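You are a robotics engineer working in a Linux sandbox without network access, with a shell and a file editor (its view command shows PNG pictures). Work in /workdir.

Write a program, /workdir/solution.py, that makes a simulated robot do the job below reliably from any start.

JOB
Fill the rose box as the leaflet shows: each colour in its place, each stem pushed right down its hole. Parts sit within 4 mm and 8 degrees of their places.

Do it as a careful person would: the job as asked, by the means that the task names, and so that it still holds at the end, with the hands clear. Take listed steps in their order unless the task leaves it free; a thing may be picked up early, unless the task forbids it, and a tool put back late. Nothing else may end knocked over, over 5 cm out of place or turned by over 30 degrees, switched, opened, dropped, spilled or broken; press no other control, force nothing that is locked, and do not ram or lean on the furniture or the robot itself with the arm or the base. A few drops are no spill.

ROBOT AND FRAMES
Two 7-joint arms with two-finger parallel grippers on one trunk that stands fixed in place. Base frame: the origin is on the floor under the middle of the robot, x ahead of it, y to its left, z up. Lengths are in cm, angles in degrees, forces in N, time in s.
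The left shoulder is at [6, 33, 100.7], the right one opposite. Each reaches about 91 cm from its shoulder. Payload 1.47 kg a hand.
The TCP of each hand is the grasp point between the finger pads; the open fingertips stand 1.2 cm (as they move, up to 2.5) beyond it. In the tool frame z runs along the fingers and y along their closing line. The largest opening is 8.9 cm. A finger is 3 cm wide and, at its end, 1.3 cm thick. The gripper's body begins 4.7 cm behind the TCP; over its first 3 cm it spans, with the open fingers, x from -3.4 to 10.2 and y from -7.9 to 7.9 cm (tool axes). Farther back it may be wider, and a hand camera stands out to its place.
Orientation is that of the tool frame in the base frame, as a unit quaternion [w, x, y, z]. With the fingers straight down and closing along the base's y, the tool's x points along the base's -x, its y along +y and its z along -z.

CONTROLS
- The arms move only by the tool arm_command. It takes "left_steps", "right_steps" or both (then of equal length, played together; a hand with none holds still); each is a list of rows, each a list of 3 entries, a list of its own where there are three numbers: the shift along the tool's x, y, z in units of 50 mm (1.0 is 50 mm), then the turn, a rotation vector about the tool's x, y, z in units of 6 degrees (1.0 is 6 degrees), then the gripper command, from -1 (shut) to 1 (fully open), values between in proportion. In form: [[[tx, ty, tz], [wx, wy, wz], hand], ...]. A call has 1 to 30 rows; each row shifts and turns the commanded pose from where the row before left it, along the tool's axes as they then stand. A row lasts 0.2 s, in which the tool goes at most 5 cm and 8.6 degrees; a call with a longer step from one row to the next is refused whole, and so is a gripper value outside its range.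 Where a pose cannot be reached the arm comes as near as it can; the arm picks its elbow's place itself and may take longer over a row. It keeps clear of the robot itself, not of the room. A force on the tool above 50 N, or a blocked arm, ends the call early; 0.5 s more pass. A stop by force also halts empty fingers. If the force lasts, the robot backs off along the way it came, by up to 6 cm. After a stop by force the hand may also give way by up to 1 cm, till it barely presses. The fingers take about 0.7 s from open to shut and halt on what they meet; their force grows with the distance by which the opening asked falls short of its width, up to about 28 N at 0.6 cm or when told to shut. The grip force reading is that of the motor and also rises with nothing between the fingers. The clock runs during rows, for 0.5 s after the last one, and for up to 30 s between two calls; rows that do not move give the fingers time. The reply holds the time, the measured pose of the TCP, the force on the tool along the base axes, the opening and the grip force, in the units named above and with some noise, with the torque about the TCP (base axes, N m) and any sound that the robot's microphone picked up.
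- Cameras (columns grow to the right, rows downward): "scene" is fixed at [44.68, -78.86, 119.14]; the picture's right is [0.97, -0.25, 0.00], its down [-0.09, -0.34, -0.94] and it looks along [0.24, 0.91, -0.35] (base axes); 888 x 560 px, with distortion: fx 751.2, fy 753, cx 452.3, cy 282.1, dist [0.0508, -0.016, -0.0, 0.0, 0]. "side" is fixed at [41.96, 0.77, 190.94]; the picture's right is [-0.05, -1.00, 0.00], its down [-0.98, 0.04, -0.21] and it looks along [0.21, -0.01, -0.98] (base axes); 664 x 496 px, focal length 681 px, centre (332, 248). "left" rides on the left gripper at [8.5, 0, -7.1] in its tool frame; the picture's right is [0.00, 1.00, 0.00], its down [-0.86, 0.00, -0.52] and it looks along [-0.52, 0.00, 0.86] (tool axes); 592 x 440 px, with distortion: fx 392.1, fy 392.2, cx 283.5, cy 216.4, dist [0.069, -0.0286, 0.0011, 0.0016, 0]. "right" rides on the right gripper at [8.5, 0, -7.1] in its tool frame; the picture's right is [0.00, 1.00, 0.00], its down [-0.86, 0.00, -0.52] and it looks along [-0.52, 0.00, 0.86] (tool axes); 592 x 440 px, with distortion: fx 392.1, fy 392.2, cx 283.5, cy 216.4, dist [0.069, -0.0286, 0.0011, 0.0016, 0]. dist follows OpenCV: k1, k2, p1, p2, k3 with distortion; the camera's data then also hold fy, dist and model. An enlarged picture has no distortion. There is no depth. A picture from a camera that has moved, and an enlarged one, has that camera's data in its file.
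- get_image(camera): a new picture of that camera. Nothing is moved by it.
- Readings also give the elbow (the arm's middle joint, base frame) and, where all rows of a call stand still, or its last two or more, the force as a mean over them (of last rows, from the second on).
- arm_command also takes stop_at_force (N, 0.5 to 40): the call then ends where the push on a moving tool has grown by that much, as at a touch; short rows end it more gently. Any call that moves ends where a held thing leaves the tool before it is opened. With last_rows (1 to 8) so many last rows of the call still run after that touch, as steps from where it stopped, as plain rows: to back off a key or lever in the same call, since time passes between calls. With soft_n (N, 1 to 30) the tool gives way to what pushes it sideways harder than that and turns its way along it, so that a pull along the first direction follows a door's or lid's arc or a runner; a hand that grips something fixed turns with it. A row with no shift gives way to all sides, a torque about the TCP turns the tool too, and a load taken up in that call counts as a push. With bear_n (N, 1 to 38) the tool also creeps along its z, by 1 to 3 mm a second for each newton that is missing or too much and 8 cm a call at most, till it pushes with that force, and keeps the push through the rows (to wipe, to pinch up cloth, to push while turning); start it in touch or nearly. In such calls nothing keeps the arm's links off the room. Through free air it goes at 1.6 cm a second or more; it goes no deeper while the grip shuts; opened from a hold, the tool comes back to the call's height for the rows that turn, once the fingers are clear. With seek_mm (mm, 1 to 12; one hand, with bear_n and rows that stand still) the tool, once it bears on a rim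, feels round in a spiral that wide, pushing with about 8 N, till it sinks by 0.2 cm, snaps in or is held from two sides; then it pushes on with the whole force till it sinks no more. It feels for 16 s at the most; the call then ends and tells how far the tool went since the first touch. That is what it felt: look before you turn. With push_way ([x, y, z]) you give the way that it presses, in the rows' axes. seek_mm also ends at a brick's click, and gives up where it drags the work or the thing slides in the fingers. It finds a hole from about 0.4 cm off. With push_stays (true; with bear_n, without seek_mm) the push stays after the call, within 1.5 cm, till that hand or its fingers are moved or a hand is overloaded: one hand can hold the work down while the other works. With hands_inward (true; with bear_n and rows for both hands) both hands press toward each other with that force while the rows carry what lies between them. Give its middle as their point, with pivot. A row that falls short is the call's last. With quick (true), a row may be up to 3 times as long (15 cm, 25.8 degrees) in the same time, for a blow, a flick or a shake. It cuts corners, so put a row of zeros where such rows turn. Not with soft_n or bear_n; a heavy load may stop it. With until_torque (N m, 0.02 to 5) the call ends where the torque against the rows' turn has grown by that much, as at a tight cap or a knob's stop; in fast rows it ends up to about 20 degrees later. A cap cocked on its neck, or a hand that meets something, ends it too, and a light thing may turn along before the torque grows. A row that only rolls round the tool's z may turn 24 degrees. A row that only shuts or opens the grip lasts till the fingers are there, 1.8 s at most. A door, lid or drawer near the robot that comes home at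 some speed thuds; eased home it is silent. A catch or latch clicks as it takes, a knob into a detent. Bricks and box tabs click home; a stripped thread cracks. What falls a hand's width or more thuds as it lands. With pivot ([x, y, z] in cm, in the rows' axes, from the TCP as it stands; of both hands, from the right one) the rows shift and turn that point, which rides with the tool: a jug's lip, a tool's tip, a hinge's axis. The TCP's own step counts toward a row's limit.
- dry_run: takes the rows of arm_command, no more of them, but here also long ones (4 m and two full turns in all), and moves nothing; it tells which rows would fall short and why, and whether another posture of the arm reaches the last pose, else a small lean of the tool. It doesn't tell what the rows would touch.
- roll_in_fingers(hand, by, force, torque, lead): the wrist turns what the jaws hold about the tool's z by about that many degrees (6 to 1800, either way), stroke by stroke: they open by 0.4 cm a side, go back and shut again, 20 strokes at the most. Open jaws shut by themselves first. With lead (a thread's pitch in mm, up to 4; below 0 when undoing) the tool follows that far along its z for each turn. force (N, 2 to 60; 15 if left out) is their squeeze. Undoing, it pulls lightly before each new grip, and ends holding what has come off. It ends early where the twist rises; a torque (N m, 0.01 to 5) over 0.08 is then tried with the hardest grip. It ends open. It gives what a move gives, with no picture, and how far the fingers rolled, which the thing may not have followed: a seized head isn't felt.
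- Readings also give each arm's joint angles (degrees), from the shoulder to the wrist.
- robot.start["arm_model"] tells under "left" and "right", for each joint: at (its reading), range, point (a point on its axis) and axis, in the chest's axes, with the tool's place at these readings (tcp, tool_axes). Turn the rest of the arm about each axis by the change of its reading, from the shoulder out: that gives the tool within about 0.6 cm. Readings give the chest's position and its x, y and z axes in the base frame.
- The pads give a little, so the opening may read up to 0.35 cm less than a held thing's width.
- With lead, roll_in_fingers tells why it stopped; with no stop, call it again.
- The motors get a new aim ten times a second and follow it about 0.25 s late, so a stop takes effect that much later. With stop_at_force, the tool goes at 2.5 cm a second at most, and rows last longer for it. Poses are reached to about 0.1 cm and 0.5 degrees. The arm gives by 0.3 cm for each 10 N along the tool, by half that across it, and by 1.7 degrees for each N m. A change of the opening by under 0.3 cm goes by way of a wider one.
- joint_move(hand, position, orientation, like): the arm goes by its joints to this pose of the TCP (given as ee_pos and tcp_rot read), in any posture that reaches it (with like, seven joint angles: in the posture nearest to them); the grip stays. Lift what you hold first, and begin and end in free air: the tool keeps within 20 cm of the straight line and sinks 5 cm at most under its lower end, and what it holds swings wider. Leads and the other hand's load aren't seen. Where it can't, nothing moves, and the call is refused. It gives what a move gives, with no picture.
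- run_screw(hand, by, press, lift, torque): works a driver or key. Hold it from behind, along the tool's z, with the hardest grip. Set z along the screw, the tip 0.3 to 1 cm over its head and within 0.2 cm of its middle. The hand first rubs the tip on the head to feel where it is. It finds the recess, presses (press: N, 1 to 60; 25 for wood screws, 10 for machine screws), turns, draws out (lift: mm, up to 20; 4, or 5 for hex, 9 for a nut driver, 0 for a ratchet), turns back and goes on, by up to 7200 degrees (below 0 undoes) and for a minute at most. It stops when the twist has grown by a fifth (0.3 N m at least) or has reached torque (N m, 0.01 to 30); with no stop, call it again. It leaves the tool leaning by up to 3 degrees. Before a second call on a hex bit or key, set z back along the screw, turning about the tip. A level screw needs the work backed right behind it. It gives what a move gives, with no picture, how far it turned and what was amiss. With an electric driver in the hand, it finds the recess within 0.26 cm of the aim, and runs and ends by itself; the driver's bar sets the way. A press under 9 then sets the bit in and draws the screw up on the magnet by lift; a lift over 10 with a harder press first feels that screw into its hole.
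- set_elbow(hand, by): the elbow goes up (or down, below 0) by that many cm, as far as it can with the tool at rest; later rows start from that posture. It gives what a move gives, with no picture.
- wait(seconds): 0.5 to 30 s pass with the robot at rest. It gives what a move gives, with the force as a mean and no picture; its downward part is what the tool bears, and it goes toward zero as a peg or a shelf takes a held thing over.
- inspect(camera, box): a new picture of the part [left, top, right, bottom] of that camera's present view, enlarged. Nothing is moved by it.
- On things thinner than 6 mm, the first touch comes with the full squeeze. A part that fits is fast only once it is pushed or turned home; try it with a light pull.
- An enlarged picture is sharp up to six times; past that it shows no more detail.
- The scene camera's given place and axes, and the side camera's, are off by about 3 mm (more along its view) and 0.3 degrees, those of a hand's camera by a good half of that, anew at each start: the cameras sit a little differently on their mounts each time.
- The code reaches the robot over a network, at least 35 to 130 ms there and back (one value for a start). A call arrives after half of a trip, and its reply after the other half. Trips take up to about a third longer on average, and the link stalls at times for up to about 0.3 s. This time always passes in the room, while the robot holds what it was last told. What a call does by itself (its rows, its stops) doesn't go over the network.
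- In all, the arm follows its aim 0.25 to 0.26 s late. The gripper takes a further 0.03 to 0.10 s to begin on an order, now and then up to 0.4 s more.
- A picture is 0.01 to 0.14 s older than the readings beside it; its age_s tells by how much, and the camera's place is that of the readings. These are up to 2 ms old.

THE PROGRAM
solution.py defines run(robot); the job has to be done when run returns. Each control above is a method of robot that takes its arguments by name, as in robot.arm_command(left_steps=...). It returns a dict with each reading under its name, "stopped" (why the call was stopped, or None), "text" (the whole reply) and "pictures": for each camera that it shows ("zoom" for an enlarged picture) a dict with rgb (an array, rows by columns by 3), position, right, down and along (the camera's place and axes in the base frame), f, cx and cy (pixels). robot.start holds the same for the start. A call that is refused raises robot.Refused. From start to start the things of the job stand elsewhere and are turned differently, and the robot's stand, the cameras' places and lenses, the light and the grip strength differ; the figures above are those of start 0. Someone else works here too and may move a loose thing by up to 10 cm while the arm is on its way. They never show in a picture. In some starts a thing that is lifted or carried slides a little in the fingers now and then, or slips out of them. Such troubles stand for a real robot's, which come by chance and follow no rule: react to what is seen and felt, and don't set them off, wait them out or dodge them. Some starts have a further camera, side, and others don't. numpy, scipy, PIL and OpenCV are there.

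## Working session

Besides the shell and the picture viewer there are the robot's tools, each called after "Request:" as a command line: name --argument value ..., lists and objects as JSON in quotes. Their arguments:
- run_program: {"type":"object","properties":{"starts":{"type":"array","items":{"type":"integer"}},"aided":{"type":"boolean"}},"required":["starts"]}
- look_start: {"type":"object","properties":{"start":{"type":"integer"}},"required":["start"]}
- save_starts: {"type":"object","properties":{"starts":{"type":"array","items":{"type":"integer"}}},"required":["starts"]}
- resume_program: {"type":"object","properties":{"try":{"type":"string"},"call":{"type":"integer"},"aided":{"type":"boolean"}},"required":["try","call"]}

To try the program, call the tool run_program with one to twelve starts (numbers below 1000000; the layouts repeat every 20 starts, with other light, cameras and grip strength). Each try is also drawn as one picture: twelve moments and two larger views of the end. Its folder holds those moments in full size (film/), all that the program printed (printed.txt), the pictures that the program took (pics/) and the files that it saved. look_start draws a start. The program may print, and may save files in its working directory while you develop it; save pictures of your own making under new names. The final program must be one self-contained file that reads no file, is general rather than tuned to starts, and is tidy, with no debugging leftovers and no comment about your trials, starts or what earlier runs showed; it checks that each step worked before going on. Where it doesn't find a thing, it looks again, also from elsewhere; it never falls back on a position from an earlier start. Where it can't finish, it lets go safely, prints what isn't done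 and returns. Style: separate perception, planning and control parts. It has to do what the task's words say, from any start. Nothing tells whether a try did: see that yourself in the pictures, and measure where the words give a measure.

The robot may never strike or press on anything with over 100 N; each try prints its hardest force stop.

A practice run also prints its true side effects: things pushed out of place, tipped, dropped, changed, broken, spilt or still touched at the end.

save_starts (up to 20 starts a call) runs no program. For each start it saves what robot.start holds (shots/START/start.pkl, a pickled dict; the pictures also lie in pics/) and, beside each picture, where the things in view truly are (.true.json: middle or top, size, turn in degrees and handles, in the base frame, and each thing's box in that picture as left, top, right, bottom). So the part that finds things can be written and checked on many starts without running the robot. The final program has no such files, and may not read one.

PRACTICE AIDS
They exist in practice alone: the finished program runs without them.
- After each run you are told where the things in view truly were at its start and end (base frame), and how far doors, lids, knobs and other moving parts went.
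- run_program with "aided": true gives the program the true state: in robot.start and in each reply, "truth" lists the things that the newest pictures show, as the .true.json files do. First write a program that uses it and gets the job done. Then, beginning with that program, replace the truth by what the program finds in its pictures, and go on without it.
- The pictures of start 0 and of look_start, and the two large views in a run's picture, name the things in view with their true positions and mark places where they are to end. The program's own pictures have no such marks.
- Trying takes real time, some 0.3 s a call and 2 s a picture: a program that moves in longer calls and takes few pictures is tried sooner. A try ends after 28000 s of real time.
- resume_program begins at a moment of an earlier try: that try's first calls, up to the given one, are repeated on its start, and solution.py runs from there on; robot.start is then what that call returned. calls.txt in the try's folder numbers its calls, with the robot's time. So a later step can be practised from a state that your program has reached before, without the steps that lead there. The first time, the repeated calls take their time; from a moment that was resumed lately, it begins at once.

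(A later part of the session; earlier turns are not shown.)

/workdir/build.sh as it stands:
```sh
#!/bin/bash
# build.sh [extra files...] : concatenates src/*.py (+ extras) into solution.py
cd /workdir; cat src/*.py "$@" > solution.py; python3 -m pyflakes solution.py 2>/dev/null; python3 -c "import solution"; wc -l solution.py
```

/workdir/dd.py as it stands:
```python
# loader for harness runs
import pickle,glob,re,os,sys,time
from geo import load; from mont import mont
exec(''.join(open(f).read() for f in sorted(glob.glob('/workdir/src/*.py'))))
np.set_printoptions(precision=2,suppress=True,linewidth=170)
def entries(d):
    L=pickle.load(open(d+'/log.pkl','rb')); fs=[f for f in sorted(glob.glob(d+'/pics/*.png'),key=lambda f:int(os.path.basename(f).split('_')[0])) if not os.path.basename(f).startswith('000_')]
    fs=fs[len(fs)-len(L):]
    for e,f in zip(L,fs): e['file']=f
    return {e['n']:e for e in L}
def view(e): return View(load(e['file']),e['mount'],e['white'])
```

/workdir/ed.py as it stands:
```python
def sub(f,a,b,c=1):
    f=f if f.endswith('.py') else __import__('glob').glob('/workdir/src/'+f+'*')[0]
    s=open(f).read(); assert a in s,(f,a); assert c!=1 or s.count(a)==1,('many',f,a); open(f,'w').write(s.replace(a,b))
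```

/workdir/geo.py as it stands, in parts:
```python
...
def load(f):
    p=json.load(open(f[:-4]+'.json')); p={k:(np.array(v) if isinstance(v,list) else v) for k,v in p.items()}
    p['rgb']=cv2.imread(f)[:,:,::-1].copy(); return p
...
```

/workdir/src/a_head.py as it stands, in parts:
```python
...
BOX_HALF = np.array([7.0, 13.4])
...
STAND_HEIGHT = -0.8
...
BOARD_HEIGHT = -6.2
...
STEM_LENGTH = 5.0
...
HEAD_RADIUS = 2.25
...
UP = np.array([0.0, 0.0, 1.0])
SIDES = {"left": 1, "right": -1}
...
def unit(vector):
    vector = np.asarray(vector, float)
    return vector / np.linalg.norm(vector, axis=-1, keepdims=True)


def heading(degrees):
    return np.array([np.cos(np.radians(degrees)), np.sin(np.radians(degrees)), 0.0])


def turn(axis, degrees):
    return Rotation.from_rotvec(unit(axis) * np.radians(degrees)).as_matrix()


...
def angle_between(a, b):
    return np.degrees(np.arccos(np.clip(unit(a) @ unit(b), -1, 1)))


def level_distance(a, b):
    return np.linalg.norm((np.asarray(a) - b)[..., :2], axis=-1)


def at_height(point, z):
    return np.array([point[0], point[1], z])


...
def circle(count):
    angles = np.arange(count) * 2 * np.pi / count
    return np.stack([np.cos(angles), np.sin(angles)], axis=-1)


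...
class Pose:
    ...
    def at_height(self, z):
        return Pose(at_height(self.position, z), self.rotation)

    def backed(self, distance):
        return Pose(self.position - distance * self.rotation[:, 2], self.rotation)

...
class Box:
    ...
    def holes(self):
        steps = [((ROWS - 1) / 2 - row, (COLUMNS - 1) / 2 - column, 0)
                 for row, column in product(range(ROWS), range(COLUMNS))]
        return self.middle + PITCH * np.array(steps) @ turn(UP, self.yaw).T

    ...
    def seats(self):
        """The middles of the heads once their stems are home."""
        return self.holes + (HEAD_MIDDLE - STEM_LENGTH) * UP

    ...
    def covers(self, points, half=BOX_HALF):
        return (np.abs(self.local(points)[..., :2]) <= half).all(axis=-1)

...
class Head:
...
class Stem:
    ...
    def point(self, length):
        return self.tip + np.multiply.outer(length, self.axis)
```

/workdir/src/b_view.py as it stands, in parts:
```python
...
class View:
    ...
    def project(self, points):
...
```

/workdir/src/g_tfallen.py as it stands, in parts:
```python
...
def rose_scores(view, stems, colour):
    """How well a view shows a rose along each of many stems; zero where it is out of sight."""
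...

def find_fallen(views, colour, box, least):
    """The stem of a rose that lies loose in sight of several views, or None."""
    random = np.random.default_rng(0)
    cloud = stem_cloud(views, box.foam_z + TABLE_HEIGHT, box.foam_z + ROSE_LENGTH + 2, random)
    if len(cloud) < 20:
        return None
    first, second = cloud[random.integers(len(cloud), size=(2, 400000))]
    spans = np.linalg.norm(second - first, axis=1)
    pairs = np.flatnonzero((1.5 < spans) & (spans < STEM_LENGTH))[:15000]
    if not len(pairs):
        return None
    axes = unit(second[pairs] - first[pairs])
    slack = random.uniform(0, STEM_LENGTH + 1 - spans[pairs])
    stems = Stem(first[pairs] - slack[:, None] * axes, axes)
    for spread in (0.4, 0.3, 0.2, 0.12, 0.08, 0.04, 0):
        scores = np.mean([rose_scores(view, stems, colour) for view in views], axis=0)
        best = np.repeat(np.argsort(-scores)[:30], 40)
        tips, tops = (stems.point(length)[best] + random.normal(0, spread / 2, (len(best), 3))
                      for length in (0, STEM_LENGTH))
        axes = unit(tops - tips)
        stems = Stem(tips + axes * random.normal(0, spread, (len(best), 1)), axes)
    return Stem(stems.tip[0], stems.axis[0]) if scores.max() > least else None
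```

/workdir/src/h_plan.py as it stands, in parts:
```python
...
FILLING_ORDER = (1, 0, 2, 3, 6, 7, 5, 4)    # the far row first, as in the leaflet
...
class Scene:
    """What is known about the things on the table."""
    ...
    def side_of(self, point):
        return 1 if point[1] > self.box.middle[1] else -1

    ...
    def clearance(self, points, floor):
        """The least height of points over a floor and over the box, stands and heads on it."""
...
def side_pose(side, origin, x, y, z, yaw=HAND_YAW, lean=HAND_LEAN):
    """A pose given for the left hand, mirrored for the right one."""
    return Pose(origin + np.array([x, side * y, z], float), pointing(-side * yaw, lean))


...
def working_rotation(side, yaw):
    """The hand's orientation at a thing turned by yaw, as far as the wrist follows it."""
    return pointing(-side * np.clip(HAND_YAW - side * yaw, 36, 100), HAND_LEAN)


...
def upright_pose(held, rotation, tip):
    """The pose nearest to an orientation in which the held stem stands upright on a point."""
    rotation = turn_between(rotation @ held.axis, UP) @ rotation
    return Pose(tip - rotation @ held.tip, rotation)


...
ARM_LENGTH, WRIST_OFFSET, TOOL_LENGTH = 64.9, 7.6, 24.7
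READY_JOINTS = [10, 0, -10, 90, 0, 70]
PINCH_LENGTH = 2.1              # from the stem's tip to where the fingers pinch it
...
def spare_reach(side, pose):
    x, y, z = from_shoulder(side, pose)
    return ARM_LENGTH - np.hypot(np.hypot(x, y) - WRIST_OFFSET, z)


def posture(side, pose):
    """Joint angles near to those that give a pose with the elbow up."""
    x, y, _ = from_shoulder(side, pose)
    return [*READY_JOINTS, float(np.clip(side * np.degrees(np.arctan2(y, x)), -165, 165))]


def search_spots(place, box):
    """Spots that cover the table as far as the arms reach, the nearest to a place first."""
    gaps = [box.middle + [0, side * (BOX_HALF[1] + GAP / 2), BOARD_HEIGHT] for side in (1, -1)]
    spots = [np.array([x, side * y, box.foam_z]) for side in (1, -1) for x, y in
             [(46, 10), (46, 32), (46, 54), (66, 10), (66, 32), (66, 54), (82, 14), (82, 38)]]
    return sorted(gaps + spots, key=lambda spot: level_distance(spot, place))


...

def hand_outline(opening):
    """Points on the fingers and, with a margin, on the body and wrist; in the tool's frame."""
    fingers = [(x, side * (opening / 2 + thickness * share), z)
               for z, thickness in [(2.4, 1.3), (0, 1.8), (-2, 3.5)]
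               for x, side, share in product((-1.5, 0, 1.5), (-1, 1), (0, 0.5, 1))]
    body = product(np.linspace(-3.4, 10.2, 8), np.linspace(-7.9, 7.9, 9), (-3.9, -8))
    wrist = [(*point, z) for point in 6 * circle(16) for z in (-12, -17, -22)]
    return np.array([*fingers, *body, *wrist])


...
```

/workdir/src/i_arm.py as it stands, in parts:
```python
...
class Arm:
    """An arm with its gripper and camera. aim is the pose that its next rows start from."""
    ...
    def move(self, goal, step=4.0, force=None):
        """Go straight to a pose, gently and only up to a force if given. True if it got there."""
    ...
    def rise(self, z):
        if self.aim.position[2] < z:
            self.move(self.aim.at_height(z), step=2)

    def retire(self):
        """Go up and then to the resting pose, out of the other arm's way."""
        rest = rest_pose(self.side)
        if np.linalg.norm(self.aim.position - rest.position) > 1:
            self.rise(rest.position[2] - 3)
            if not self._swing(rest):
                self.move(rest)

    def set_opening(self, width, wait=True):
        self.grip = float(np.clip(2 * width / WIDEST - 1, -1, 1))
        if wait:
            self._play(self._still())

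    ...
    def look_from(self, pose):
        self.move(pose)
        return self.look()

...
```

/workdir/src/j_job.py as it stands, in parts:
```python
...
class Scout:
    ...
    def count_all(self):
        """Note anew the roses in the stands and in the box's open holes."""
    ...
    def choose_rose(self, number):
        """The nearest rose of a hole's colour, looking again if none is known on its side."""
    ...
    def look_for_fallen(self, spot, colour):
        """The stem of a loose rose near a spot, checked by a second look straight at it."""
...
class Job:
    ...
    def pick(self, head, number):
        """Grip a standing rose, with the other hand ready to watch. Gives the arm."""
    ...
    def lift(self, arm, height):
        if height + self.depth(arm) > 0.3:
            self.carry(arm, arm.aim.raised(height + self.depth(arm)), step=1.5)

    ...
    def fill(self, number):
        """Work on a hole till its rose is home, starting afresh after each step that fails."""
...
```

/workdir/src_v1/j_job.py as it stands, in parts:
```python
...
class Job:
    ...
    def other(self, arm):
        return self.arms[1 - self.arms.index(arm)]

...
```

Request:
resume_program --try "016_start9" --call 315 --aided true

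```text
start 9: the program ran to its end; ended at 526 s after 44 calls; force stops 0; side effects: none; picture: runs/019_start9/film.png
truly, at the start (base frame, cm): rose box middle [70.5, 0.1, 78.3], turned -94.0 degrees; red rose middle [64.8, -27.1, 79.7], turned -94.0 degrees; pink rose middle [67.8, 20.3, 79.7], turned -94.0 degrees; white rose middle [75.8, 19.8, 79.7], turned -94.0 degrees; pink rose middle [73.2, -20.2, 79.7], turned -94.0 degrees; pink rose middle [76.3, 27.2, 79.7], turned -94.0 degrees; white rose middle [65.2, -19.6, 79.7], turned -94.0 degrees; pink rose middle [72.7, -27.6, 79.7], turned -94.0 degrees; red rose middle [68.3, 27.8, 79.7], turned -94.0 degrees; flower stand middle [72.0, 23.8, 77.5], turned -94.0 degrees
truly, at the end (base frame, cm): rose box middle [70.7, 0.1, 78.3], turned -94.0 degrees; red rose middle [64.7, -27.1, 79.7], turned -93.0 degrees; pink rose middle [74.2, 3.0, 80.5], turned -94.0 degrees; white rose middle [75.8, 19.8, 79.7], turned -94.0 degrees; pink rose middle [86.7, -0.1, 75.8], turned -154.0 degrees; pink rose middle [76.3, 27.2, 79.7], turned -94.0 degrees; white rose middle [73.7, -3.4, 80.5], turned -94.0 degrees; pink rose middle [72.7, -27.6, 79.7], turned -93.0 degrees; red rose middle [88.0, 13.5, 77.2], turned -94.0 degrees; flower stand middle [68.9, -23.6, 77.5], turned -93.0 degrees; flower stand middle [72.1, 23.8, 77.5], turned -94.0 degrees
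__
    self.scene = self.scout.survey()
                 ~~~~~~~~~~~~~~~~~^^
  File "solution.py", line 1528, in g
    try: r=f(self,*a,**k)
           ~^^^^^^^^^^^^^
  File "solution.py", line 1086, in survey
    self.scene.pattern = self.search_leaflet([view for _, view in views])
                         ~~~~~~~~~~~~~~~~~~~^^^^^^^^^^^^^^^^^^^^^^^^^^^^^
  File "solution.py", line 1528, in g
    try: r=f(self,*a,**k)
           ~^^^^^^^^^^^^^
  File "solution.py", line 1108, in search_leaflet
    raise Trouble("the leaflet could not be read")
<run_path>.Trouble: the leaflet could not be read
```

```bash
cd /workdir && cat > x5.py <<'E'

def _run(robot):
    arms = {side: Arm(robot, hand) for hand, side in SIDES.items()}
    job=Job(arms); sc=job.scene
    rng=np.random.default_rng(int(abs(robot.start['left_ee_pos'][0])*1000+robot.start['pictures']['left']['f']*10))
    for k,number in enumerate(FILLING_ORDER[:4]):
        if k in (1,3) or k==2 and rng.random()<.5:
            head=job.scout.choose_rose(number); arm=job.pick(head,number); job.lift(arm,2); arms[-arm.side].retire()
            d=rng.choice([-1,1]); x=-d*rng.uniform(1,6)
            tip=sc.box.middle+turn(UP,sc.box.yaw)@[x,arm.side*15.8,0]
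            R=working_rotation(arm.side,sc.box.yaw)
            arm.move(upright_pose(arm.held,R,tip+2*UP))
            R=turn(heading(sc.box.yaw+90),d*14)@R
            arm.move(Pose(tip+2*UP-R@arm.held.tip,R)); arm.move(Pose(tip-5.6*UP-R@arm.held.tip,R),force=4)
            arm.set_opening(7); arm.rise(95); robot.wait(seconds=1)
            job.lost_at=sc.box.holes[number]+11*UP
            print('gap',number,d,round(x,1))
        ok=job.fill(number); print(number,ok)
        job.lost_at=None; sc.open_holes.remove(number)
        sc.stock=[h for h in sc.stock if level_distance(h.middle,sc.box.seats[number])>HEAD_RADIUS]
        if not ok: break
E
./build.sh dev.py x5.py
```

```text
1594 solution.py
```

Request:
run_program --starts '[6,9]' --aided true

```text
start 6: the program ran to its end; ended at 432 s after 329 calls; force stops 0; side effects: none; picture: runs/020_start6/film.png
truly, at the start (base frame, cm): rose box middle [64.8, 0.2, 78.3], turned -90.0 degrees; red rose middle [60.8, -27.3, 79.7], turned -90.0 degrees; pink rose middle [60.8, 20.2, 79.7], turned -90.0 degrees; white rose middle [68.8, 20.2, 79.7], turned -90.0 degrees; pink rose middle [68.8, -19.8, 79.7], turned -90.0 degrees; pink rose middle [68.8, 27.7, 79.7], turned -90.0 degrees; white rose middle [60.8, -19.8, 79.7], turned -90.0 degrees; pink rose middle [68.8, -27.3, 79.7], turned -90.0 degrees; red rose middle [60.8, 27.7, 79.7], turned -90.0 degrees
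truly, at the end (base frame, cm): rose box middle [64.8, 0.2, 78.3], turned -90.0 degrees; red rose middle [68.1, 9.8, 80.5], turned -90.0 degrees; pink rose middle [68.1, 3.4, 80.5], turned -90.0 degrees; white rose middle [68.1, -3.0, 80.5], turned -58.0 degrees; pink rose middle [65.1, -15.8, 76.6], turned -90.0 degrees; pink rose middle [68.8, 27.7, 79.7], turned -90.0 degrees; white rose middle [71.9, -16.3, 79.3], turned -119.0 degrees; pink rose middle [68.1, -9.4, 80.5], turned -93.0 degrees; red rose middle [87.6, 11.1, 75.8], turned 112.0 degrees; flower stand middle [65.0, -23.6, 77.5], turned -92.0 degrees; rose box project board middle [64.8, 0.2, 74.4], turned -90.0 degrees; flower stand middle [64.9, 23.9, 77.5], turned -90.0 degrees; rose box leaflet middle [101.2, -6.8, 87.3], turned -93.0 degrees
1 True
gap 0 -1 5.0
Hole 1: the fallen rose is out of the fingers' reach.
0 True
gap 2 1 -2.4
Hole 3: the fallen rose is out of the fingers' reach.
2 True
gap 3 1 -1.8
Hole 4: the fallen rose is out of the fingers' reach.
3 True

start 9: the program ran to its end; ended at 691 s after 501 calls; force stops 0; side effects: none; picture: runs/020_start9/film.png
truly, at the start (base frame, cm): rose box middle [70.5, 0.1, 78.3], turned -94.0 degrees; red rose middle [64.8, -27.1, 79.7], turned -94.0 degrees; pink rose middle [67.8, 20.3, 79.7], turned -94.0 degrees; white rose middle [75.8, 19.8, 79.7], turned -94.0 degrees; pink rose middle [73.2, -20.2, 79.7], turned -94.0 degrees; pink rose middle [76.3, 27.2, 79.7], turned -94.0 degrees; white rose middle [65.2, -19.6, 79.7], turned -94.0 degrees; pink rose middle [72.7, -27.6, 79.7], turned -94.0 degrees; red rose middle [68.3, 27.8, 79.7], turned -94.0 degrees; flower stand middle [72.0, 23.8, 77.5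], turned -94.0 degrees
truly, at the end (base frame, cm): rose box middle [70.6, -0.1, 78.3], turned -95.0 degrees; red rose middle [64.8, -27.1, 79.7], turned -96.0 degrees; pink rose middle [74.1, 2.8, 80.5], turned -94.0 degrees; white rose middle [73.6, -3.6, 80.5], turned -94.0 degrees; pink rose middle [73.0, -10.0, 80.5], turned -92.0 degrees; pink rose middle [76.3, 27.2, 79.7], turned -94.0 degrees; white rose middle [57.6, -17.2, 79.0], turned -130.0 degrees; pink rose middle [72.7, -28.0, 79.7], turned -96.0 degrees; red rose middle [74.6, 9.1, 80.5], turned -91.0 degrees; flower stand middle [69.2, -23.9, 77.5], turned -96.0 degrees; rose box project board middle [70.5, 0.1, 74.4], turned -94.0 degrees; flower stand middle [72.1, 23.8, 77.5], turned -94.0 degrees; rose box leaflet middle [99.6, 12.9, 87.3], turned -99.0 degrees
1 True
gap 0 1 -4.4
0 True
gap 2 -1 1.6
solution.py:49: RuntimeWarning: invalid value encountered in divide
  return vector / np.linalg.norm(vector, axis=-1, keepdims=True)
Hole 3: the fallen rose is out of the fingers' reach.
2 True
gap 3 1 -5.4
3 True
```

```bash
cd /workdir && for s in 6 9; do echo == $s; awk '/> recover/{c=1} /> choose_rose/{c=0} c' runs/020_start$s/log.txt | grep -v -E "fit_box|> look_for|< look_for|< search_lost|> search_lost" | awk '/   T /{k=$0; sub(/   T [0-9]+ /,"",k); if(k==p) next; p=k} /> push_out/{s=1} /> (look|search|pick_fallen)|find_fallen/{s=0} /arm_c|joint/{if(!s) next} {print}' | grep -v -E "measure_stem|sight_stem|insert|carry_height|bring_over|let_go" | cut -c1-190; done
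```

```text
== 6
> recover [0]
   T 63 [('r', [87.6, 11.1, 75.8], 112.0, 83)]
   ~ find_fallen [[View#63 View#65 View#67]] -> Stem[91.49 12.62 75.35][-52.5 -21.2]z0.16
   ~ find_fallen [[View#69 View#71 View#73]] -> Stem[92.24 12.35 74.33][-52.  -20.6]z0.22
> pick_fallen [Stem[92.24 12.35 74.33][-52.  -20.6]z0.22]
<! pick_fallen Trouble("the fallen rose is out of the fingers' reach")
<! recover Trouble("the fallen rose is out of the fingers' reach")
> free_hands []
> recover [2]
   T 127 [('w', [71.6, -16.3, 79.3], -119.0, 180), ('r', [87.6, 11.1, 75.8], 112.0, 83)]
   ~ find_fallen [[View#127 View#129 View#131]] -> Stem[67.74 17.06 82.1 ][14.3 47.7]z-0.50
   ~ find_fallen [[View#135 View#137 View#139]] -> None
> count_all []
   ~ find_heads [View#143] -> [pink[69.01 27.52 82.74]:1.00 red[68.67  8.85 82.74]:1.00 white[69.   20.07 82.74]:0.95]
   ~ find_heads [View#148] -> [pink[ 68.98 -27.77  82.74]:1.00 pink[ 69.32 -20.28  82.74]:1.00]
   ~ find_fallen [[View#150 View#152 View#154]] -> Stem[ 71.75 -16.4   83.52][-2.2 -0.6]z-1.00
   ~ find_fallen [[View#156 View#158 View#160]] -> None
   ~ find_fallen [[View#162 View#164 View#166]] -> Stem[ 71.69 -16.41  83.6 ][-1.5 -0.7]z-1.00
   ~ find_fallen [[View#168 View#170 View#172]] -> None
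   ~ find_fallen [[View#176 View#178 View#180]] -> Stem[87.04 10.81 76.11][52.4 21.1]z-0.17
   ~ find_fallen [[View#182 View#184 View#186]] -> Stem[88.81  9.39 73.23][15.8 40.3]z0.65
> pick_fallen [Stem[88.81  9.39 73.23][15.8 40.3]z0.65]
<! pick_fallen Trouble("the fallen rose is out of the fingers' reach")
<! recover Trouble("the fallen rose is out of the fingers' reach")
> free_hands []
> recover [3]
   T 240 [('p', [65.1, -15.8, 76.6], -90.0, 83), ('w', [71.9, -16.3, 79.3], -119.0, 180), ('r', [87.6, 11.1, 75.8], 112.0, 83)]
   ~ find_fallen [[View#240 View#242 View#244]] -> Stem[ 72.03 -16.43  83.62][-3.6 -1.5]z-1.00
   ~ find_fallen [[View#246 View#248 View#250]] -> None
> count_all []
   ~ find_heads [View#256] -> [pink[69.06 27.51 82.74]:1.00 red[68.69  8.85 82.74]:0.99]
   ~ find_heads [View#261] -> [pink[ 68.96 -27.72  82.74]:0.99]
   ~ find_fallen [[View#263 View#265 View#267]] -> Stem[ 71.99 -16.46  83.59][-2.  -0.8]z-1.00
   ~ find_fallen [[View#269 View#271 View#273]] -> None
   ~ find_fallen [[View#275 View#277 View#279]] -> Stem[ 71.96 -16.49  83.63][-2.2 -0.2]z-1.00
   ~ find_fallen [[View#281 View#283 View#285]] -> None
   ~ find_fallen [[View#287 View#289 View#291]] -> None
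   ~ find_fallen [[View#295 View#297 View#299]] -> Stem[92.   12.5  75.02][-52.9 -19.3]z0.19
   ~ find_fallen [[View#301 View#303 View#305]] -> Stem[92.82 12.05 73.65][-51.6 -23.6]z0.13
> pick_fallen [Stem[92.82 12.05 73.65][-51.6 -23.6]z0.13]
<! pick_fallen Trouble("the fallen rose is out of the fingers' reach")
<! recover Trouble("the fallen rose is out of the fingers' reach")
> free_hands []
== 9
> recover [0]
   T 62 [('r', [80.1, 14.5, 79.0], -89.0, 142)]
   ~ find_fallen [[View#62 View#64 View#66]] -> Stem[82.87 13.21 82.57][-34.6  14.7]z-0.75
   ~ find_fallen [[View#68 View#70 View#72]] -> Stem[82.47 13.44 82.66][-26.9   9.9]z-0.87
> pick_fallen [Stem[82.47 13.44 82.66][-26.9   9.9]z-0.87]
< pick_fallen left
> hand_over [left]
< hand_over right
   T 96 [('r', [74.6, 9.6, 87.5], -69.0, 8)]
> recover [2]
   T 168 [('w', [58.1, -16.9, 79.0], -130.0, 142)]
   ~ find_fallen [[View#168 View#170 View#172]] -> None
> count_all []
   ~ find_heads [View#178] -> [pink[76.37 27.17 82.69]:1.00 red[75.09  8.2  82.69]:0.99 white[75.85 19.67 82.69]:0.89]
   ~ find_heads [View#183] -> [pink[ 72.95 -28.14  82.69]:1.00 pink[ 73.75 -20.75  82.69]:1.00 red[ 64.8  -27.46  82.69]:1.00]
   ~ find_fallen [[View#185 View#187 View#189]] -> Stem[ 55.78 -18.43  83.07][28.  16.6]z-0.82
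   ~ find_fallen [[View#191 View#193 View#195]] -> None
   ~ find_fallen [[View#197 View#199 View#201]] -> Stem[78.11 -9.64 79.51][-23.9 -46.4]z0.41
   ~ find_fallen [[View#203 View#205 View#207]] -> None
   ~ find_fallen [[View#209 View#211 View#213]] -> None
   ~ find_fallen [[View#217 View#219 View#221]] -> Stem[75.72 11.16 83.63][42.2  1.3]z-0.68
   ~ find_fallen [[View#223 View#225 View#227]] -> None
   ~ find_fallen [[View#229 View#231 View#233]] -> Stem[ 78.68 -11.74  78.97][-40.1  -2.3]z0.71
   ~ find_fallen [[View#237 View#239 View#241]] -> None
   ~ find_fallen [[View#245 View#247 View#249]] -> None
   ~ find_fallen [[View#253 View#255 View#257]] -> Stem[ 55.7  -18.42  82.69][31.  16.8]z-0.79
   ~ find_fallen [[View#259 View#261 View#263]] -> None
   ~ find_fallen [[View#265 View#267 View#269]] -> Stem[ 56.01 -18.33  82.39][28.3 20.9]z-0.79
   ~ find_fallen [[View#271 View#273 View#275]] -> None
   ~ find_fallen [[View#279 View#281 View#283]] -> Stem[ 55.91 -18.06  82.32][32.5  9.1]z-0.81
   ~ find_fallen [[View#287 View#289 View#291]] -> None
   ~ find_fallen [[View#293 View#295 View#297]] -> None
   ~ find_fallen [[View#301 View#303 View#305]] -> Stem[78.67  7.1  80.83][-5.2 56.7]z0.11
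   ~ find_fallen [[View#307 View#309 View#311]] -> None
   ~ find_fallen [[View#315 View#317 View#319]] -> Stem[73.42  8.68 81.52][43.7 33.3]z-0.28
   ~ find_fallen [[View#323 View#325 View#327]] -> None
   ~ find_fallen [[View#329 View#331 View#333]] -> Stem[75.39 22.35 82.16][  4.2 -45. ]z-0.61
   ~ find_fallen [[View#335 View#337 View#339]] -> None
   ~ find_fallen [[View#341 View#343 View#345]] -> Stem[76.89  9.9  81.86][ 50.6 -12.6]z-0.41
   ~ find_fallen [[View#347 View#349 View#351]] -> None
   ~ find_fallen [[View#355 View#357 View#359]] -> None
   ~ find_fallen [[View#361 View#363 View#365]] -> None
   ~ find_fallen [[View#369 View#371 View#373]] -> None
   ~ find_fallen [[View#375 View#377 View#379]] -> Stem[73.58  9.37 81.54][ 41.2 -35.1]z-0.33
   ~ find_fallen [[View#381 View#383 View#385]] -> Stem[ 73.04 -17.54  81.85][  9.3 -50.3]z-0.45
> pick_fallen [Stem[ 73.04 -17.54  81.85][  9.3 -50.3]z-0.45]
<! pick_fallen Trouble("the fallen rose is out of the fingers' reach")
<! recover Trouble("the fallen rose is out of the fingers' reach")
> free_hands []
> recover [3]
   T 438 [('p', [76.8, -17.4, 79.0], -100.0, 142), ('w', [57.8, -17.1, 79.0], -130.0, 142)]
   ~ find_fallen [[View#438 View#440 View#442]] -> Stem[ 79.32 -18.47  82.46][-29.3  13.7]z-0.83
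   ~ find_fallen [[View#444 View#446 View#448]] -> Stem[ 79.19 -18.54  82.52][-29.2  14.9]z-0.82
> pick_fallen [Stem[ 79.19 -18.54  82.52][-29.2  14.9]z-0.82]
< pick_fallen right
> hand_over [right]
< hand_over left
   T 473 [('p', [73.1, -10.3, 87.3], -96.0, 5), ('w', [57.7, -17.1, 79.0], -130.0, 142)]
   T 477 [('w', [57.7, -17.1, 79.0], -130.0, 142)]
```

```bash
cd /workdir && python3 - <<'E'
from dd import *
ims=[]
for d,ns,st in (('020_start6',(156,158,160),Stem(np.array([71.75,-16.4,83.52]),unit([0,0,-1.]))),('020_start9',(191,193,195),Stem(np.array([55.78,-18.43,83.07]),unit([.49,.29,-.82]))),('020_start9',(185,187,189),Stem(np.array([55.78,-18.43,83.07]),unit([.49,.29,-.82])))):
    E_=entries('runs/'+d)
    for n in ns:
        v=view(E_[n]); im=np.clip(v.rgb*1.5,0,255).astype(np.uint8).copy()
        for l in (0,5,7.5):
            p=v.project(st.point(l))
            if np.isfinite(p).all(): cv2.circle(im,tuple(int(x) for x in p),3,(255,0,255),1)
        sc=rose_scores(v,Stem(st.tip[None],st.axis[None]),'white')
        cv2.putText(im,'%d %.2f'%(n,sc[0]),(5,25),0,.8,(255,0,0),2)
        ims.append(cv2.resize(im,None,fx=.75,fy=.75,interpolation=cv2.INTER_AREA))
im=np.vstack([np.hstack(ims[i:i+3]) for i in (0,3,6)])
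cv2.imwrite('pics/m1.png',cv2.cvtColor(im,cv2.COLOR_RGB2BGR))
E
```

```text
(no output)
```

View /workdir/pics/m1.png

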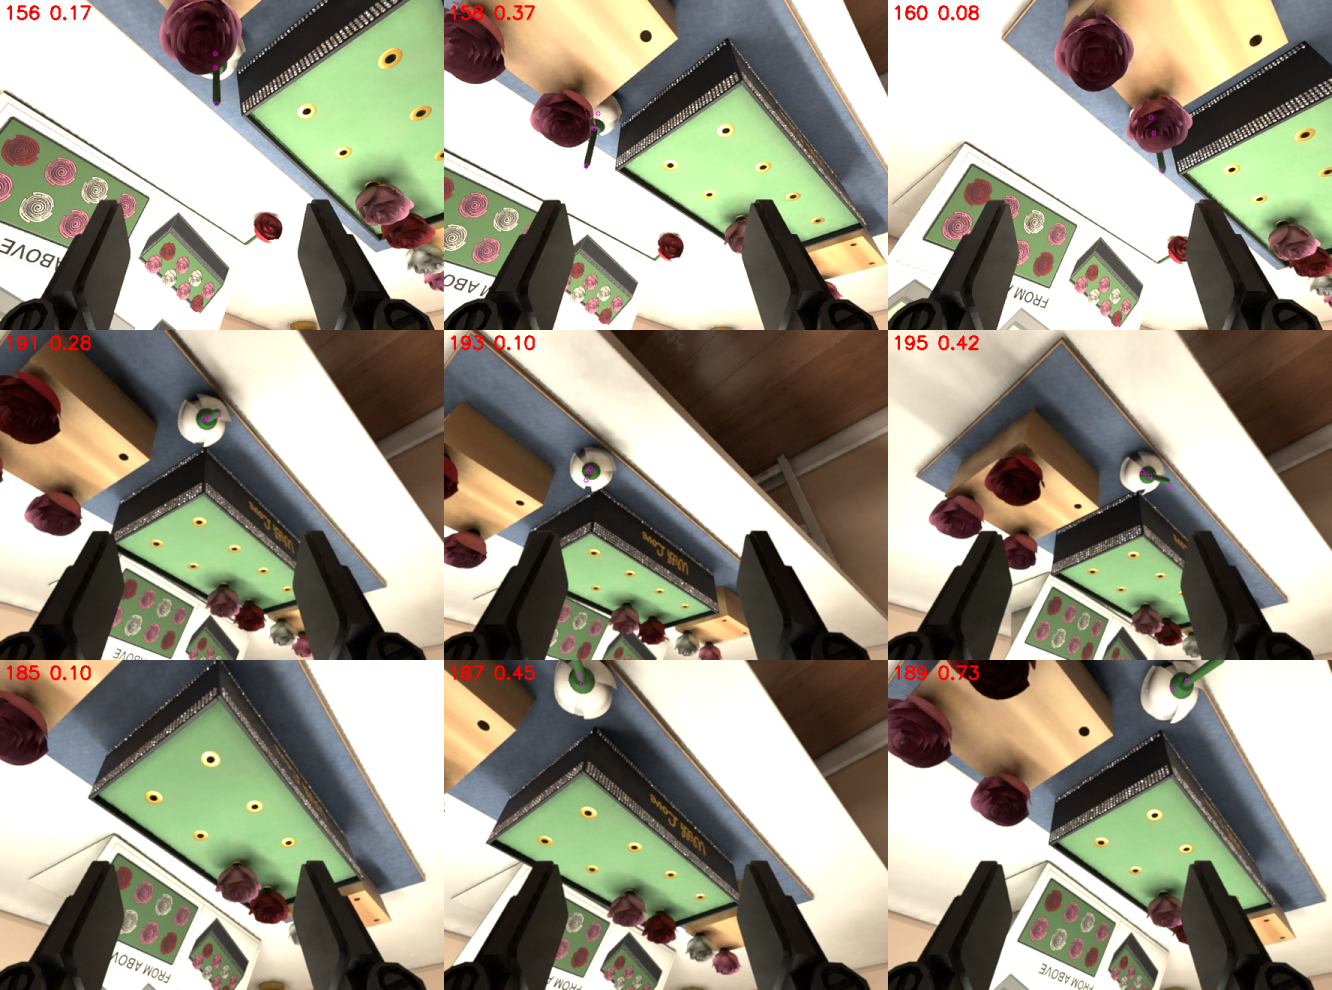

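```bash
cd /workdir && python3 - <<'E'
import json,glob
t=json.load(open(glob.glob('shots/0/*scene*.true.json')[0] if glob.glob('shots/0/*scene*.true.json') else glob.glob('shots/0/pics/*scene*.true.json')[0]))
for x in (t if isinstance(t,list) else t.get('things',t)):
    print({k:v for k,v in x.items() if k in('name','centre','size','yaw')})
E
grep -n "stand_holes\|in_gap\|GAP\|spot_poses\|search_spots" src/*.py
```

```text
{'name': 'rose box', 'centre': [66.6, -0.2, 78.3], 'size': [26.8, 14.0, 7.0], 'yaw': -92.0}
{'name': 'red rose', 'centre': [61.5, -27.5, 79.7], 'size': [4.5, 4.5, 9.0], 'yaw': -92.0}
{'name': 'pink rose', 'centre': [63.3, 19.9, 79.7], 'size': [4.5, 4.5, 9.0], 'yaw': -92.0}
{'name': 'white rose', 'centre': [71.3, 19.6, 79.7], 'size': [4.5, 4.5, 9.0], 'yaw': -92.0}
{'name': 'pink rose', 'centre': [69.8, -20.3, 79.7], 'size': [4.5, 4.5, 9.0], 'yaw': -92.0}
{'name': 'pink rose', 'centre': [71.6, 27.1, 79.7], 'size': [4.5, 4.5, 9.0], 'yaw': -92.0}
{'name': 'white rose', 'centre': [61.8, -20.0, 79.7], 'size': [4.5, 4.5, 9.0], 'yaw': -92.0}
{'name': 'pink rose', 'centre': [69.5, -27.8, 79.7], 'size': [4.5, 4.5, 9.0], 'yaw': -92.0}
{'name': 'red rose', 'centre': [63.6, 27.4, 79.7], 'size': [4.5, 4.5, 9.0], 'yaw': -92.0}
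{'name': 'flower stand', 'centre': [65.7, -23.9, 77.5], 'size': [10.7, 11.2, 5.4], 'yaw': -92.0}
{'name': 'rose box project board', 'centre': [66.6, -0.2, 74.4], 'size': [63.0, 24.0, 0.8], 'yaw': -92.0}
src/a_head.py:26:GAP = 4.8                       # between the box and a stand
src/a_head.py:139:    def in_gap(self, point):
src/a_head.py:142:        return abs(x) < BOX_HALF[0] + 1 and 0 < abs(y) - BOX_HALF[1] < GAP and z < BOARD_HEIGHT + 3.5
src/h_plan.py:26:    stand_holes: list = field(default_factory=list)
src/h_plan.py:49:        for hole in self.stand_holes:
src/h_plan.py:151:def search_spots(place, box):
src/h_plan.py:153:    gaps = [box.middle + [0, side * (BOX_HALF[1] + GAP / 2), BOARD_HEIGHT] for side in (1, -1)]
src/h_plan.py:159:def spot_poses(side, spot, box):
src/h_plan.py:164:            for place in (along_gap if box.in_gap(spot) else oblique)]
src/j_job.py:32:        self.scene.stand_holes = [head.middle for head in self.scene.stock]
src/j_job.py:116:            views = [arm.look_from(pose) for pose in spot_poses(arm.side, spot, self.scene.box)]
src/j_job.py:128:        for spot in search_spots(place, self.scene.box):
src/j_job.py:351:        if (stem and self.scene.box.in_gap(stem.point(HEAD_MIDDLE))
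```

```bash
cd /workdir && ls runs | tail -4 && sed -n 15,60p src/h_plan.py && sed -n 148,166p src/h_plan.py && sed -n 108,135p src/j_job.py
```

```text
018_start111
019_start9
020_start6
020_start9
APPROACH_OPENING, RELEASE_OPENING, PINCH_OPENING, WIDEST = 6.0, 5.6, 2.4, 8.9


@dataclass
class Scene:
    """What is known about the things on the table."""

    box: Box
    first_box: Box              # as it stood between the stands at the start
    pattern: tuple = ()
    stock: list = field(default_factory=list)       # the heads of the roses that stand ready
    stand_holes: list = field(default_factory=list)
    covered: list = field(default_factory=list)     # holes that show neither ring nor rose
    open_holes: list = field(default_factory=lambda: list(FILLING_ORDER))

    def side_of(self, point):
        return 1 if point[1] > self.box.middle[1] else -1

    @property
    def heads(self):
        seated = np.delete(self.box.seats, self.open_holes, axis=0)
        return [*seated, *(head.middle for head in self.stock)]

    def carry_height(self, start, goal):
        """How high a held stem's tip travels: low, unless a head is or may be in the way."""
        path = np.linspace(start, goal, 50)
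        clear = all(level_distance(path, head).min() > HEAD_RADIUS + 1 for head in self.heads)
        all_known = len(self.stock) + 1 >= len(self.open_holes)
        return HOVER_HEIGHT if clear and all_known else CARRY_HEIGHT

    def clearance(self, points, floor):
        """The least height of points over a floor and over the box, stands and heads on it."""
        z = self.box.foam_z
        heights = np.full(len(points), floor)
        for hole in self.stand_holes:
            heights[level_distance(points, hole) < 3.8] = z + STAND_HEIGHT
        heights[self.box.covers(points, BOX_HALF + 0.3)] = z + RIM_HEIGHT
        heights[self.box.covers(points, FOAM_HALF - 0.3)] = z
        for head in self.heads:
            under = level_distance(points, head) < HEAD_RADIUS + 0.3
            heights[under] = head[2] + ROSE_LENGTH - HEAD_MIDDLE
        return np.min(points[:, 2] - heights)


def pointing(yaw, lean):
    """The fingers down, then leaning toward a heading; the camera follows behind them."""
    return [*READY_JOINTS, float(np.clip(side * np.degrees(np.arctan2(y, x)), -165, 165))]


def search_spots(place, box):
    """Spots that cover the table as far as the arms reach, the nearest to a place first."""
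    gaps = [box.middle + [0, side * (BOX_HALF[1] + GAP / 2), BOARD_HEIGHT] for side in (1, -1)]
    spots = [np.array([x, side * y, box.foam_z]) for side in (1, -1) for x, y in
             [(46, 10), (46, 32), (46, 54), (66, 10), (66, 32), (66, 54), (82, 14), (82, 38)]]
    return sorted(gaps + spots, key=lambda spot: level_distance(spot, place))


def spot_poses(side, spot, box):
    """Three poses that show a spot from far enough apart to judge its depth."""
    along_gap = [(-5, -9, 15, 40, 5), (-5, -2.5, 15, 40, 5), (-13, -6, 15, 40, 5)]
    oblique = [(-1.5, 1.5, 15), (-10, 2, 15), (-2, 10, 15)]
    return [side_pose(side, at_height(spot, box.foam_z), *place)
            for place in (along_gap if box.in_gap(spot) else oblique)]


                    return min(heads, key=lambda head: level_distance(head.middle, hole))
        return None

    def look_for_fallen(self, spot, colour):
        """The stem of a loose rose near a spot, checked by a second look straight at it."""
        for least in (0.35, 0.55):
            arm = self.arms[self.scene.side_of(spot)]
            self.arms[-arm.side].retire()
            views = [arm.look_from(pose) for pose in spot_poses(arm.side, spot, self.scene.box)]
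            stem = find_fallen(views, colour, self.scene.box, least)
            if not stem:
                return None
            spot = stem.point(STEM_LENGTH / 2)
        return stem

    def search_lost(self, place, colour):
        """The stem of a rose that got away; None if it stands in a hole or is not found."""
        stem = self.look_for_fallen(place, colour)
        if not stem:
            self.count_all()
        for spot in search_spots(place, self.scene.box):
            if stem or len(self.scene.stock) >= len(self.scene.open_holes):
                break
            stem = self.look_for_fallen(spot, colour)
        return stem


# --------------------------------------------------------------------------------------------
```

```bash
cd /workdir && python3 - <<'E'
from ed import sub
import re
sub('a_','''GAP = 4.8                       # between the box and a stand
''','''STAND_HALF = np.array([5.6, 5.4])
GAP = 4.9                       # between the box and a stand
''')
sub('h_','''    stand_holes: list = field(default_factory=list)
''','''    stands: list = field(default_factory=list)      # each as a Box round its middle
''')
sub('h_','''        """The least height of points over a floor and over the box, stands and heads on it."""
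        z = self.box.foam_z
        heights = np.full(len(points), floor)
        for hole in self.stand_holes:
            heights[level_distance(points, hole) < 3.8] = z + STAND_HEIGHT
''','''        """The least height of points over a floor and over the box, stands and heads on it."""
        z = self.box.foam_z
        heights = np.full(points.shape[:-1], floor)
        for stand in self.stands:
            heights[stand.covers(points, STAND_HALF + 0.5)] = z + STAND_HEIGHT
''')
sub('h_','''        return np.min(points[:, 2] - heights)''','''        return np.min(points[..., 2] - heights, axis=0)''')
s=open('src/h_plan.py').read()
a=s.index('def search_spots('); b=s.index('def hand_outline(')
s=s[:a]+'''def fallen_guesses(place, box):
    """Where to look for a lost rose: at a place, then all over the table, the nearest first."""
    spots = [[x, side * y] for side in SIDES.values() for x, y in
             [(46, 10), (46, 32), (46, 54), (66, 5), (66, 32), (66, 54), (82, 14), (82, 38)]]
    guesses = [Stem(at_height(spot, box.foam_z + STEM_LENGTH), -UP) for spot in [place, *spots]]
    guesses += [Stem(box.middle + [-2.5, side * (BOX_HALF[1] + GAP / 2), BOARD_HEIGHT + 1.5],
                     heading(box.yaw)) for side in SIDES.values()]
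    return sorted(guesses, key=lambda guess: level_distance(guess.tip, place))


def stem_poses(side, stem, scene):
    """Three poses, well apart, that show a stem from its side and past all that stands near."""
    middle = stem.point(STEM_LENGTH / 2)
    ranked = []
    for x, y, lean in product(range(-20, 7, 2), range(-12, 17, 2), (5, 20)):
        pose = side_pose(side, at_height(middle, scene.box.foam_z), x, y, 15, lean=lean)
        camera = pose.position + pose.rotation @ CAMERA_PLACE
        sight = middle - camera
        if angle_between(sight, pose.rotation @ CAMERA_AIM) < 18 and spare_reach(side, pose) > 0:
            lines = np.linspace(stem.point(np.arange(0.5, STEM_LENGTH)), camera, 30)[1:]
            in_sight = np.mean(scene.clearance(lines, -np.inf) > 0)
            apparent = 25 * np.linalg.norm(np.cross(sight, stem.axis)) / (sight @ sight)
            ranked.append((in_sight + min(apparent, 0.7), pose))
    chosen = []
    for _, pose in sorted(ranked, key=lambda choice: -choice[0]):
        if all(level_distance(pose.backed(7).position, other.backed(7).position) > 7 for other in chosen):
            chosen.append(pose)
    return chosen[:3]


'''+s[b:]
open('src/h_plan.py','w').write(s)
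sub('h_','''READY_JOINTS =''','''CAMERA_PLACE, CAMERA_AIM = np.array([8.5, 0, -7.1]), np.array([-0.47, 0, 0.88])     # tool's frame
READY_JOINTS =''')
sub('j_','''        self.scene.stand_holes = [head.middle for head in self.scene.stock]
''','''        self.scene.note_stands()
''')
sub('h_','''    def carry_height(''','''    def note_stands(self):
        """Take the stands to be where the roses stand now."""
        for side in SIDES.values():
            middles = [head.middle for head in self.stock if self.side_of(head.middle) == side]
            if middles:
                self.stands.append(Box(np.mean(middles, axis=0), self.box.yaw))

    def carry_height(''')
s=open('src/j_job.py').read()
a=s.index('    def look_for_fallen('); b=s.index('\n\n# -----',a)
s=s[:a]+'''    def look_for_fallen(self, stem, colour):
        """The stem of a loose rose near a guess, checked by a second look straight at it."""
        scene = self.scene
        for least in (0.35, 0.55):
            arm = self.arms[scene.side_of(stem.tip)]
            self.arms[-arm.side].retire()
            views = [arm.look_from(pose) for pose in stem_poses(arm.side, stem, scene)]
            stem = find_fallen(views, colour, scene.box, scene.heads, least)
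            if not stem:
                return None
        return stem

    def search_lost(self, place, colour):
        """The stem of a rose that got away; None if it stands in a hole or is not found."""
        first, *others = fallen_guesses(place, self.scene.box)
        stem = self.look_for_fallen(first, colour)
        if not stem:
            self.count_all()
        for guess in others:
            if stem or len(self.scene.stock) >= len(self.scene.open_holes):
                break
            stem = self.look_for_fallen(guess, colour)
        return stem
'''+s[b:]
open('src/j_job.py','w').write(s)
sub('g_t','''def find_fallen(views, colour, box, least):
    """The stem of a rose that lies loose in sight of several views, or None."""''','''def find_fallen(views, colour, box, standing, least):
    """The stem of a loose rose in sight of several views, apart from standing heads; or None."""''')
sub('g_t','''    if len(cloud) < 20:''','''    for head in standing:
        cloud = cloud[(level_distance(cloud, head) > HEAD_RADIUS) | (cloud[:, 2] > head[2])]
    if len(cloud) < 20:''')
sub('x5.py','''        if not ok: break''','''        if not ok or len(sc.stock)!=len(sc.open_holes): break''')
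E
python3 - <<'E'
import os; os.chdir('/workdir')
from dd import *
box=Box(np.array([67.,0,81.]),0); sc=Scene(box,box)
sc.stock=[Head(box.middle+[x,y,1.7],'red') for x in(-4,4) for y in (20,27.5,-20,-27.5)]; sc.note_stands()
for g in fallen_guesses(np.array([70,-9,92.]),box)+[Stem(np.array([55.78,-18.43,83.07]),unit([.49,.29,-.82])),Stem(np.array([73.75,-16.4,83.52]),unit([0,0,-1.]))]:
    t=time.time(); side=sc.side_of(g.tip); P=stem_poses(side,g,sc)
    print(g.tip,g.axis,[np.round((p.position+p.rotation@CAMERA_PLACE-g.point(2.5))*[1,side,1]).tolist() for p in P],'%.1f'%(time.time()-t))
E
```

```text
[70. -9. 86.] [-0. -0. -1.] [[-21.0, 12.0, 16.0], [-17.0, 18.0, 16.0], [-15.0, 8.0, 16.0]] 0.3
[66. -5. 86.] [-0. -0. -1.] [[-21.0, 12.0, 16.0], [-17.0, 18.0, 16.0], [-15.0, 8.0, 16.0]] 0.3
[ 64.5  -15.85  76.3 ] [1. 0. 0.] [[-14.0, 5.0, 26.0], [-6.0, 5.0, 26.0], [-2.0, 11.0, 26.0]] 0.4
[ 82. -14.  86.] [-0. -0. -1.] [[-21.0, 12.0, 16.0], [-17.0, 18.0, 16.0], [-15.0, 8.0, 16.0]] 0.3
[66.  5. 86.] [-0. -0. -1.] [[-21.0, 12.0, 16.0], [-17.0, 18.0, 16.0], [-15.0, 8.0, 16.0]] 0.4
[ 66. -32.  86.] [-0. -0. -1.] [[-21.0, 12.0, 16.0], [-17.0, 18.0, 16.0], [-15.0, 8.0, 16.0]] 0.3
[ 46. -10.  86.] [-0. -0. -1.] [[-21.0, 12.0, 16.0], [-17.0, 18.0, 16.0], [-15.0, 8.0, 16.0]] 0.3
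[64.5  15.85 76.3 ] [1. 0. 0.] [[-14.0, 5.0, 26.0], [-6.0, 5.0, 26.0], [-2.0, 11.0, 26.0]] 0.4
[82. 14. 86.] [-0. -0. -1.] [[-21.0, 12.0, 16.0], [-17.0, 18.0, 16.0], [-15.0, 8.0, 16.0]] 0.3
[46. 10. 86.] [-0. -0. -1.] [[-21.0, 12.0, 16.0], [-17.0, 18.0, 16.0], [-15.0, 8.0, 16.0]] 0.4
[ 82. -38.  86.] [-0. -0. -1.] [[-21.0, 12.0, 16.0], [-17.0, 18.0, 16.0], [-15.0, 8.0, 16.0]] 0.3
[ 46. -32.  86.] [-0. -0. -1.] [[-21.0, 12.0, 16.0], [-17.0, 18.0, 16.0], [-15.0, 8.0, 16.0]] 0.3
[66. 32. 86.] [-0. -0. -1.] [[-21.0, 12.0, 16.0], [-17.0, 18.0, 16.0], [-15.0, 8.0, 16.0]] 0.4
[ 66. -54.  86.] [-0. -0. -1.] [[-21.0, 12.0, 16.0], [-17.0, 18.0, 16.0], [-15.0, 8.0, 16.0]] 0.4
[46. 32. 86.] [-0. -0. -1.] [[-21.0, 12.0, 16.0], [-17.0, 18.0, 16.0], [-15.0, 8.0, 16.0]] 0.4
[82. 38. 86.] [-0. -0. -1.] [[-21.0, 12.0, 16.0], [-17.0, 18.0, 16.0], [-15.0, 8.0, 16.0]] 0.2
[ 46. -54.  86.] [-0. -0. -1.] [[-21.0, 12.0, 16.0], [-17.0, 18.0, 16.0], [-15.0, 8.0, 16.0]] 0.3
[66. 54. 86.] [-0. -0. -1.] [[-21.0, 12.0, 16.0], [-17.0, 18.0, 16.0], [-15.0, 8.0, 16.0]] 0.3
[46. 54. 86.] [-0. -0. -1.] [[-21.0, 12.0, 16.0], [-17.0, 18.0, 16.0], [-15.0, 8.0, 16.0]] 0.3
[ 55.78 -18.43  83.07] [ 0.49  0.29 -0.82] [[-2.0, 13.0, 21.0], [-7.0, 20.0, 19.0], [-4.0, 5.0, 21.0]] 0.4
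[ 73.75 -16.4   83.52] [ 0.  0. -1.] [[-14.0, 5.0, 21.0], [-4.0, 9.0, 21.0], [-13.0, 14.0, 19.0]] 0.4
```

```bash
cd /workdir && python3 - <<'E'
s=open('src/h_plan.py').read()
a=s.index('    ranked = []\n    for x, y, lean'); b=s.index('def hand_outline(')
s=s[:a]+'''    ranked = []
    for x, y, yaw, lean in product(range(-16, 7, 2), range(-12, 15, 2), (36, 60), (0, 15)):
        pose = side_pose(side, at_height(middle, scene.box.foam_z), x, y, 15, yaw, lean)
        camera = pose.position + pose.rotation @ CAMERA_PLACE
        sight = middle - camera
        if angle_between(sight, pose.rotation @ CAMERA_AIM) < 20 and spare_reach(side, pose) > 0:
            lines = np.linspace(stem.point(np.arange(0.5, STEM_LENGTH)), camera, 30)[1:]
            in_sight = np.mean(scene.clearance(lines, -np.inf) > 0)
            broadside = min(np.linalg.norm(np.cross(unit(sight), stem.axis)), 0.6)
            ranked.append((in_sight + broadside - np.linalg.norm(sight) / 100, sight, pose))
    chosen = []
    for _, sight, pose in sorted(ranked, key=lambda choice: -choice[0]):
        if all(angle_between(sight, other) > 18 for other, _ in chosen):
            chosen.append((sight, pose))
    return [pose for _, pose in chosen[:3]]


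'''+s[b:]
open('src/h_plan.py','w').write(s)
E
python3 - <<'E'
import os; os.chdir('/workdir')
from dd import *
box=Box(np.array([67.,0,81.]),0); sc=Scene(box,box)
sc.stock=[Head(box.middle+[x,y,1.7],'red') for x in(-4,4) for y in (20,27.5,-20,-27.5)]; sc.note_stands()
for g in fallen_guesses(np.array([70,-9,92.]),box)[:7]+[Stem(np.array([55.78,-18.43,83.07]),unit([.49,.29,-.82])),Stem(np.array([73.75,-16.4,83.52]),unit([0,0,-1.])),Stem(np.array([72.5,-17.8,76]),unit([-.94,.24,.12]))]:
    t=time.time(); side=sc.side_of(g.tip); P=stem_poses(side,g,sc)
    print(g.tip,g.axis,[np.round((p.position+p.rotation@CAMERA_PLACE-g.point(2.5))*[1,side,1]).tolist() for p in P],[round(posture(side,p)[6]) for p in P],'%.1f'%(time.time()-t))
E
```

```text
[70. -9. 86.] [-0. -0. -1.] [[-11.0, 7.0, 17.0], [-3.0, 13.0, 17.0], [-12.0, 16.0, 17.0]] [143, 135, 156] 0.6
[66. -5. 86.] [-0. -0. -1.] [[-11.0, 7.0, 17.0], [-3.0, 13.0, 17.0], [-12.0, 16.0, 17.0]] [148, 139, 161] 0.6
[ 64.5  -15.85  76.3 ] [1. 0. 0.] [[-2.0, 3.0, 27.0], [-12.0, 4.0, 24.0], [-24.0, 4.0, 24.0]] [139, 162, 165] 0.8
[ 82. -14.  86.] [-0. -0. -1.] [[-11.0, 7.0, 17.0], [-9.0, 15.0, 17.0], [-20.0, 4.0, 17.0]] [135, 129, 161] 0.4
[66.  5. 86.] [-0. -0. -1.] [[-11.0, 7.0, 17.0], [-3.0, 13.0, 17.0], [-12.0, 16.0, 17.0]] [148, 139, 161] 0.6
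[ 66. -32.  86.] [-0. -0. -1.] [[-11.0, 7.0, 17.0], [-3.0, 13.0, 17.0], [-12.0, 16.0, 17.0]] [121, 115, 133] 0.7
[ 46. -10.  86.] [-0. -0. -1.] [[-11.0, 7.0, 17.0], [-3.0, 13.0, 17.0], [-12.0, 16.0, 17.0]] [155, 142, 163] 0.6
[ 55.78 -18.43  83.07] [ 0.49  0.29 -0.82] [[2.0, 15.0, 22.0], [-0.0, 5.0, 22.0], [-5.0, 23.0, 20.0]] [127, 137, 119] 0.8
[ 73.75 -16.4   83.52] [ 0.  0. -1.] [[-1.0, 15.0, 20.0], [-14.0, 4.0, 20.0], [-6.0, 5.0, 22.0]] [127, 160, 136] 0.7
[ 72.5 -17.8  76. ] [-0.96  0.25  0.12] [[-7.0, 1.0, 27.0], [-17.0, -1.0, 27.0], [-3.0, 9.0, 27.0]] [161, 165, 154] 0.8
```

```bash
cd /workdir && sed -i 's/x=-d\*rng.uniform(1,6)/x=-d*rng.uniform(5,8)/; s/d\*14/d*rng.uniform(8,20)/; s/if k in (1,3) or k==2 and rng.random()<.5:/if True:/' x5.py && ./build.sh dev.py x5.py && cat > rec.sh <<'E'
#!/bin/bash
for d in runs/$1_*; do echo == $d; awk '/> recover/{c=1} /> choose_rose/{c=0} c' $d/log.txt | grep -v -E "fit_box|> look_for|< look_for|< search_lost|> search_lost|find_heads" | awk '/   T /{k=$0; sub(/   T [0-9]+ /,"",k); if(k==p) next; p=k} /> push_out/{s=1} /< push_out/{s=0} /arm_c|joint/{if(!s) next} {print}' | grep -v -E "measure_stem|> sight_stem|> insert|True|carry_height|bring_over|let_go|> pick_fallen|> hand_over|<! recover|free_hands" | sed 's/~ find_fallen \[\[View#\([0-9]*\)[^>]*>/ff \1/' | cut -c1-150; done
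E
chmod +x rec.sh
```

```text
1620 solution.py
```

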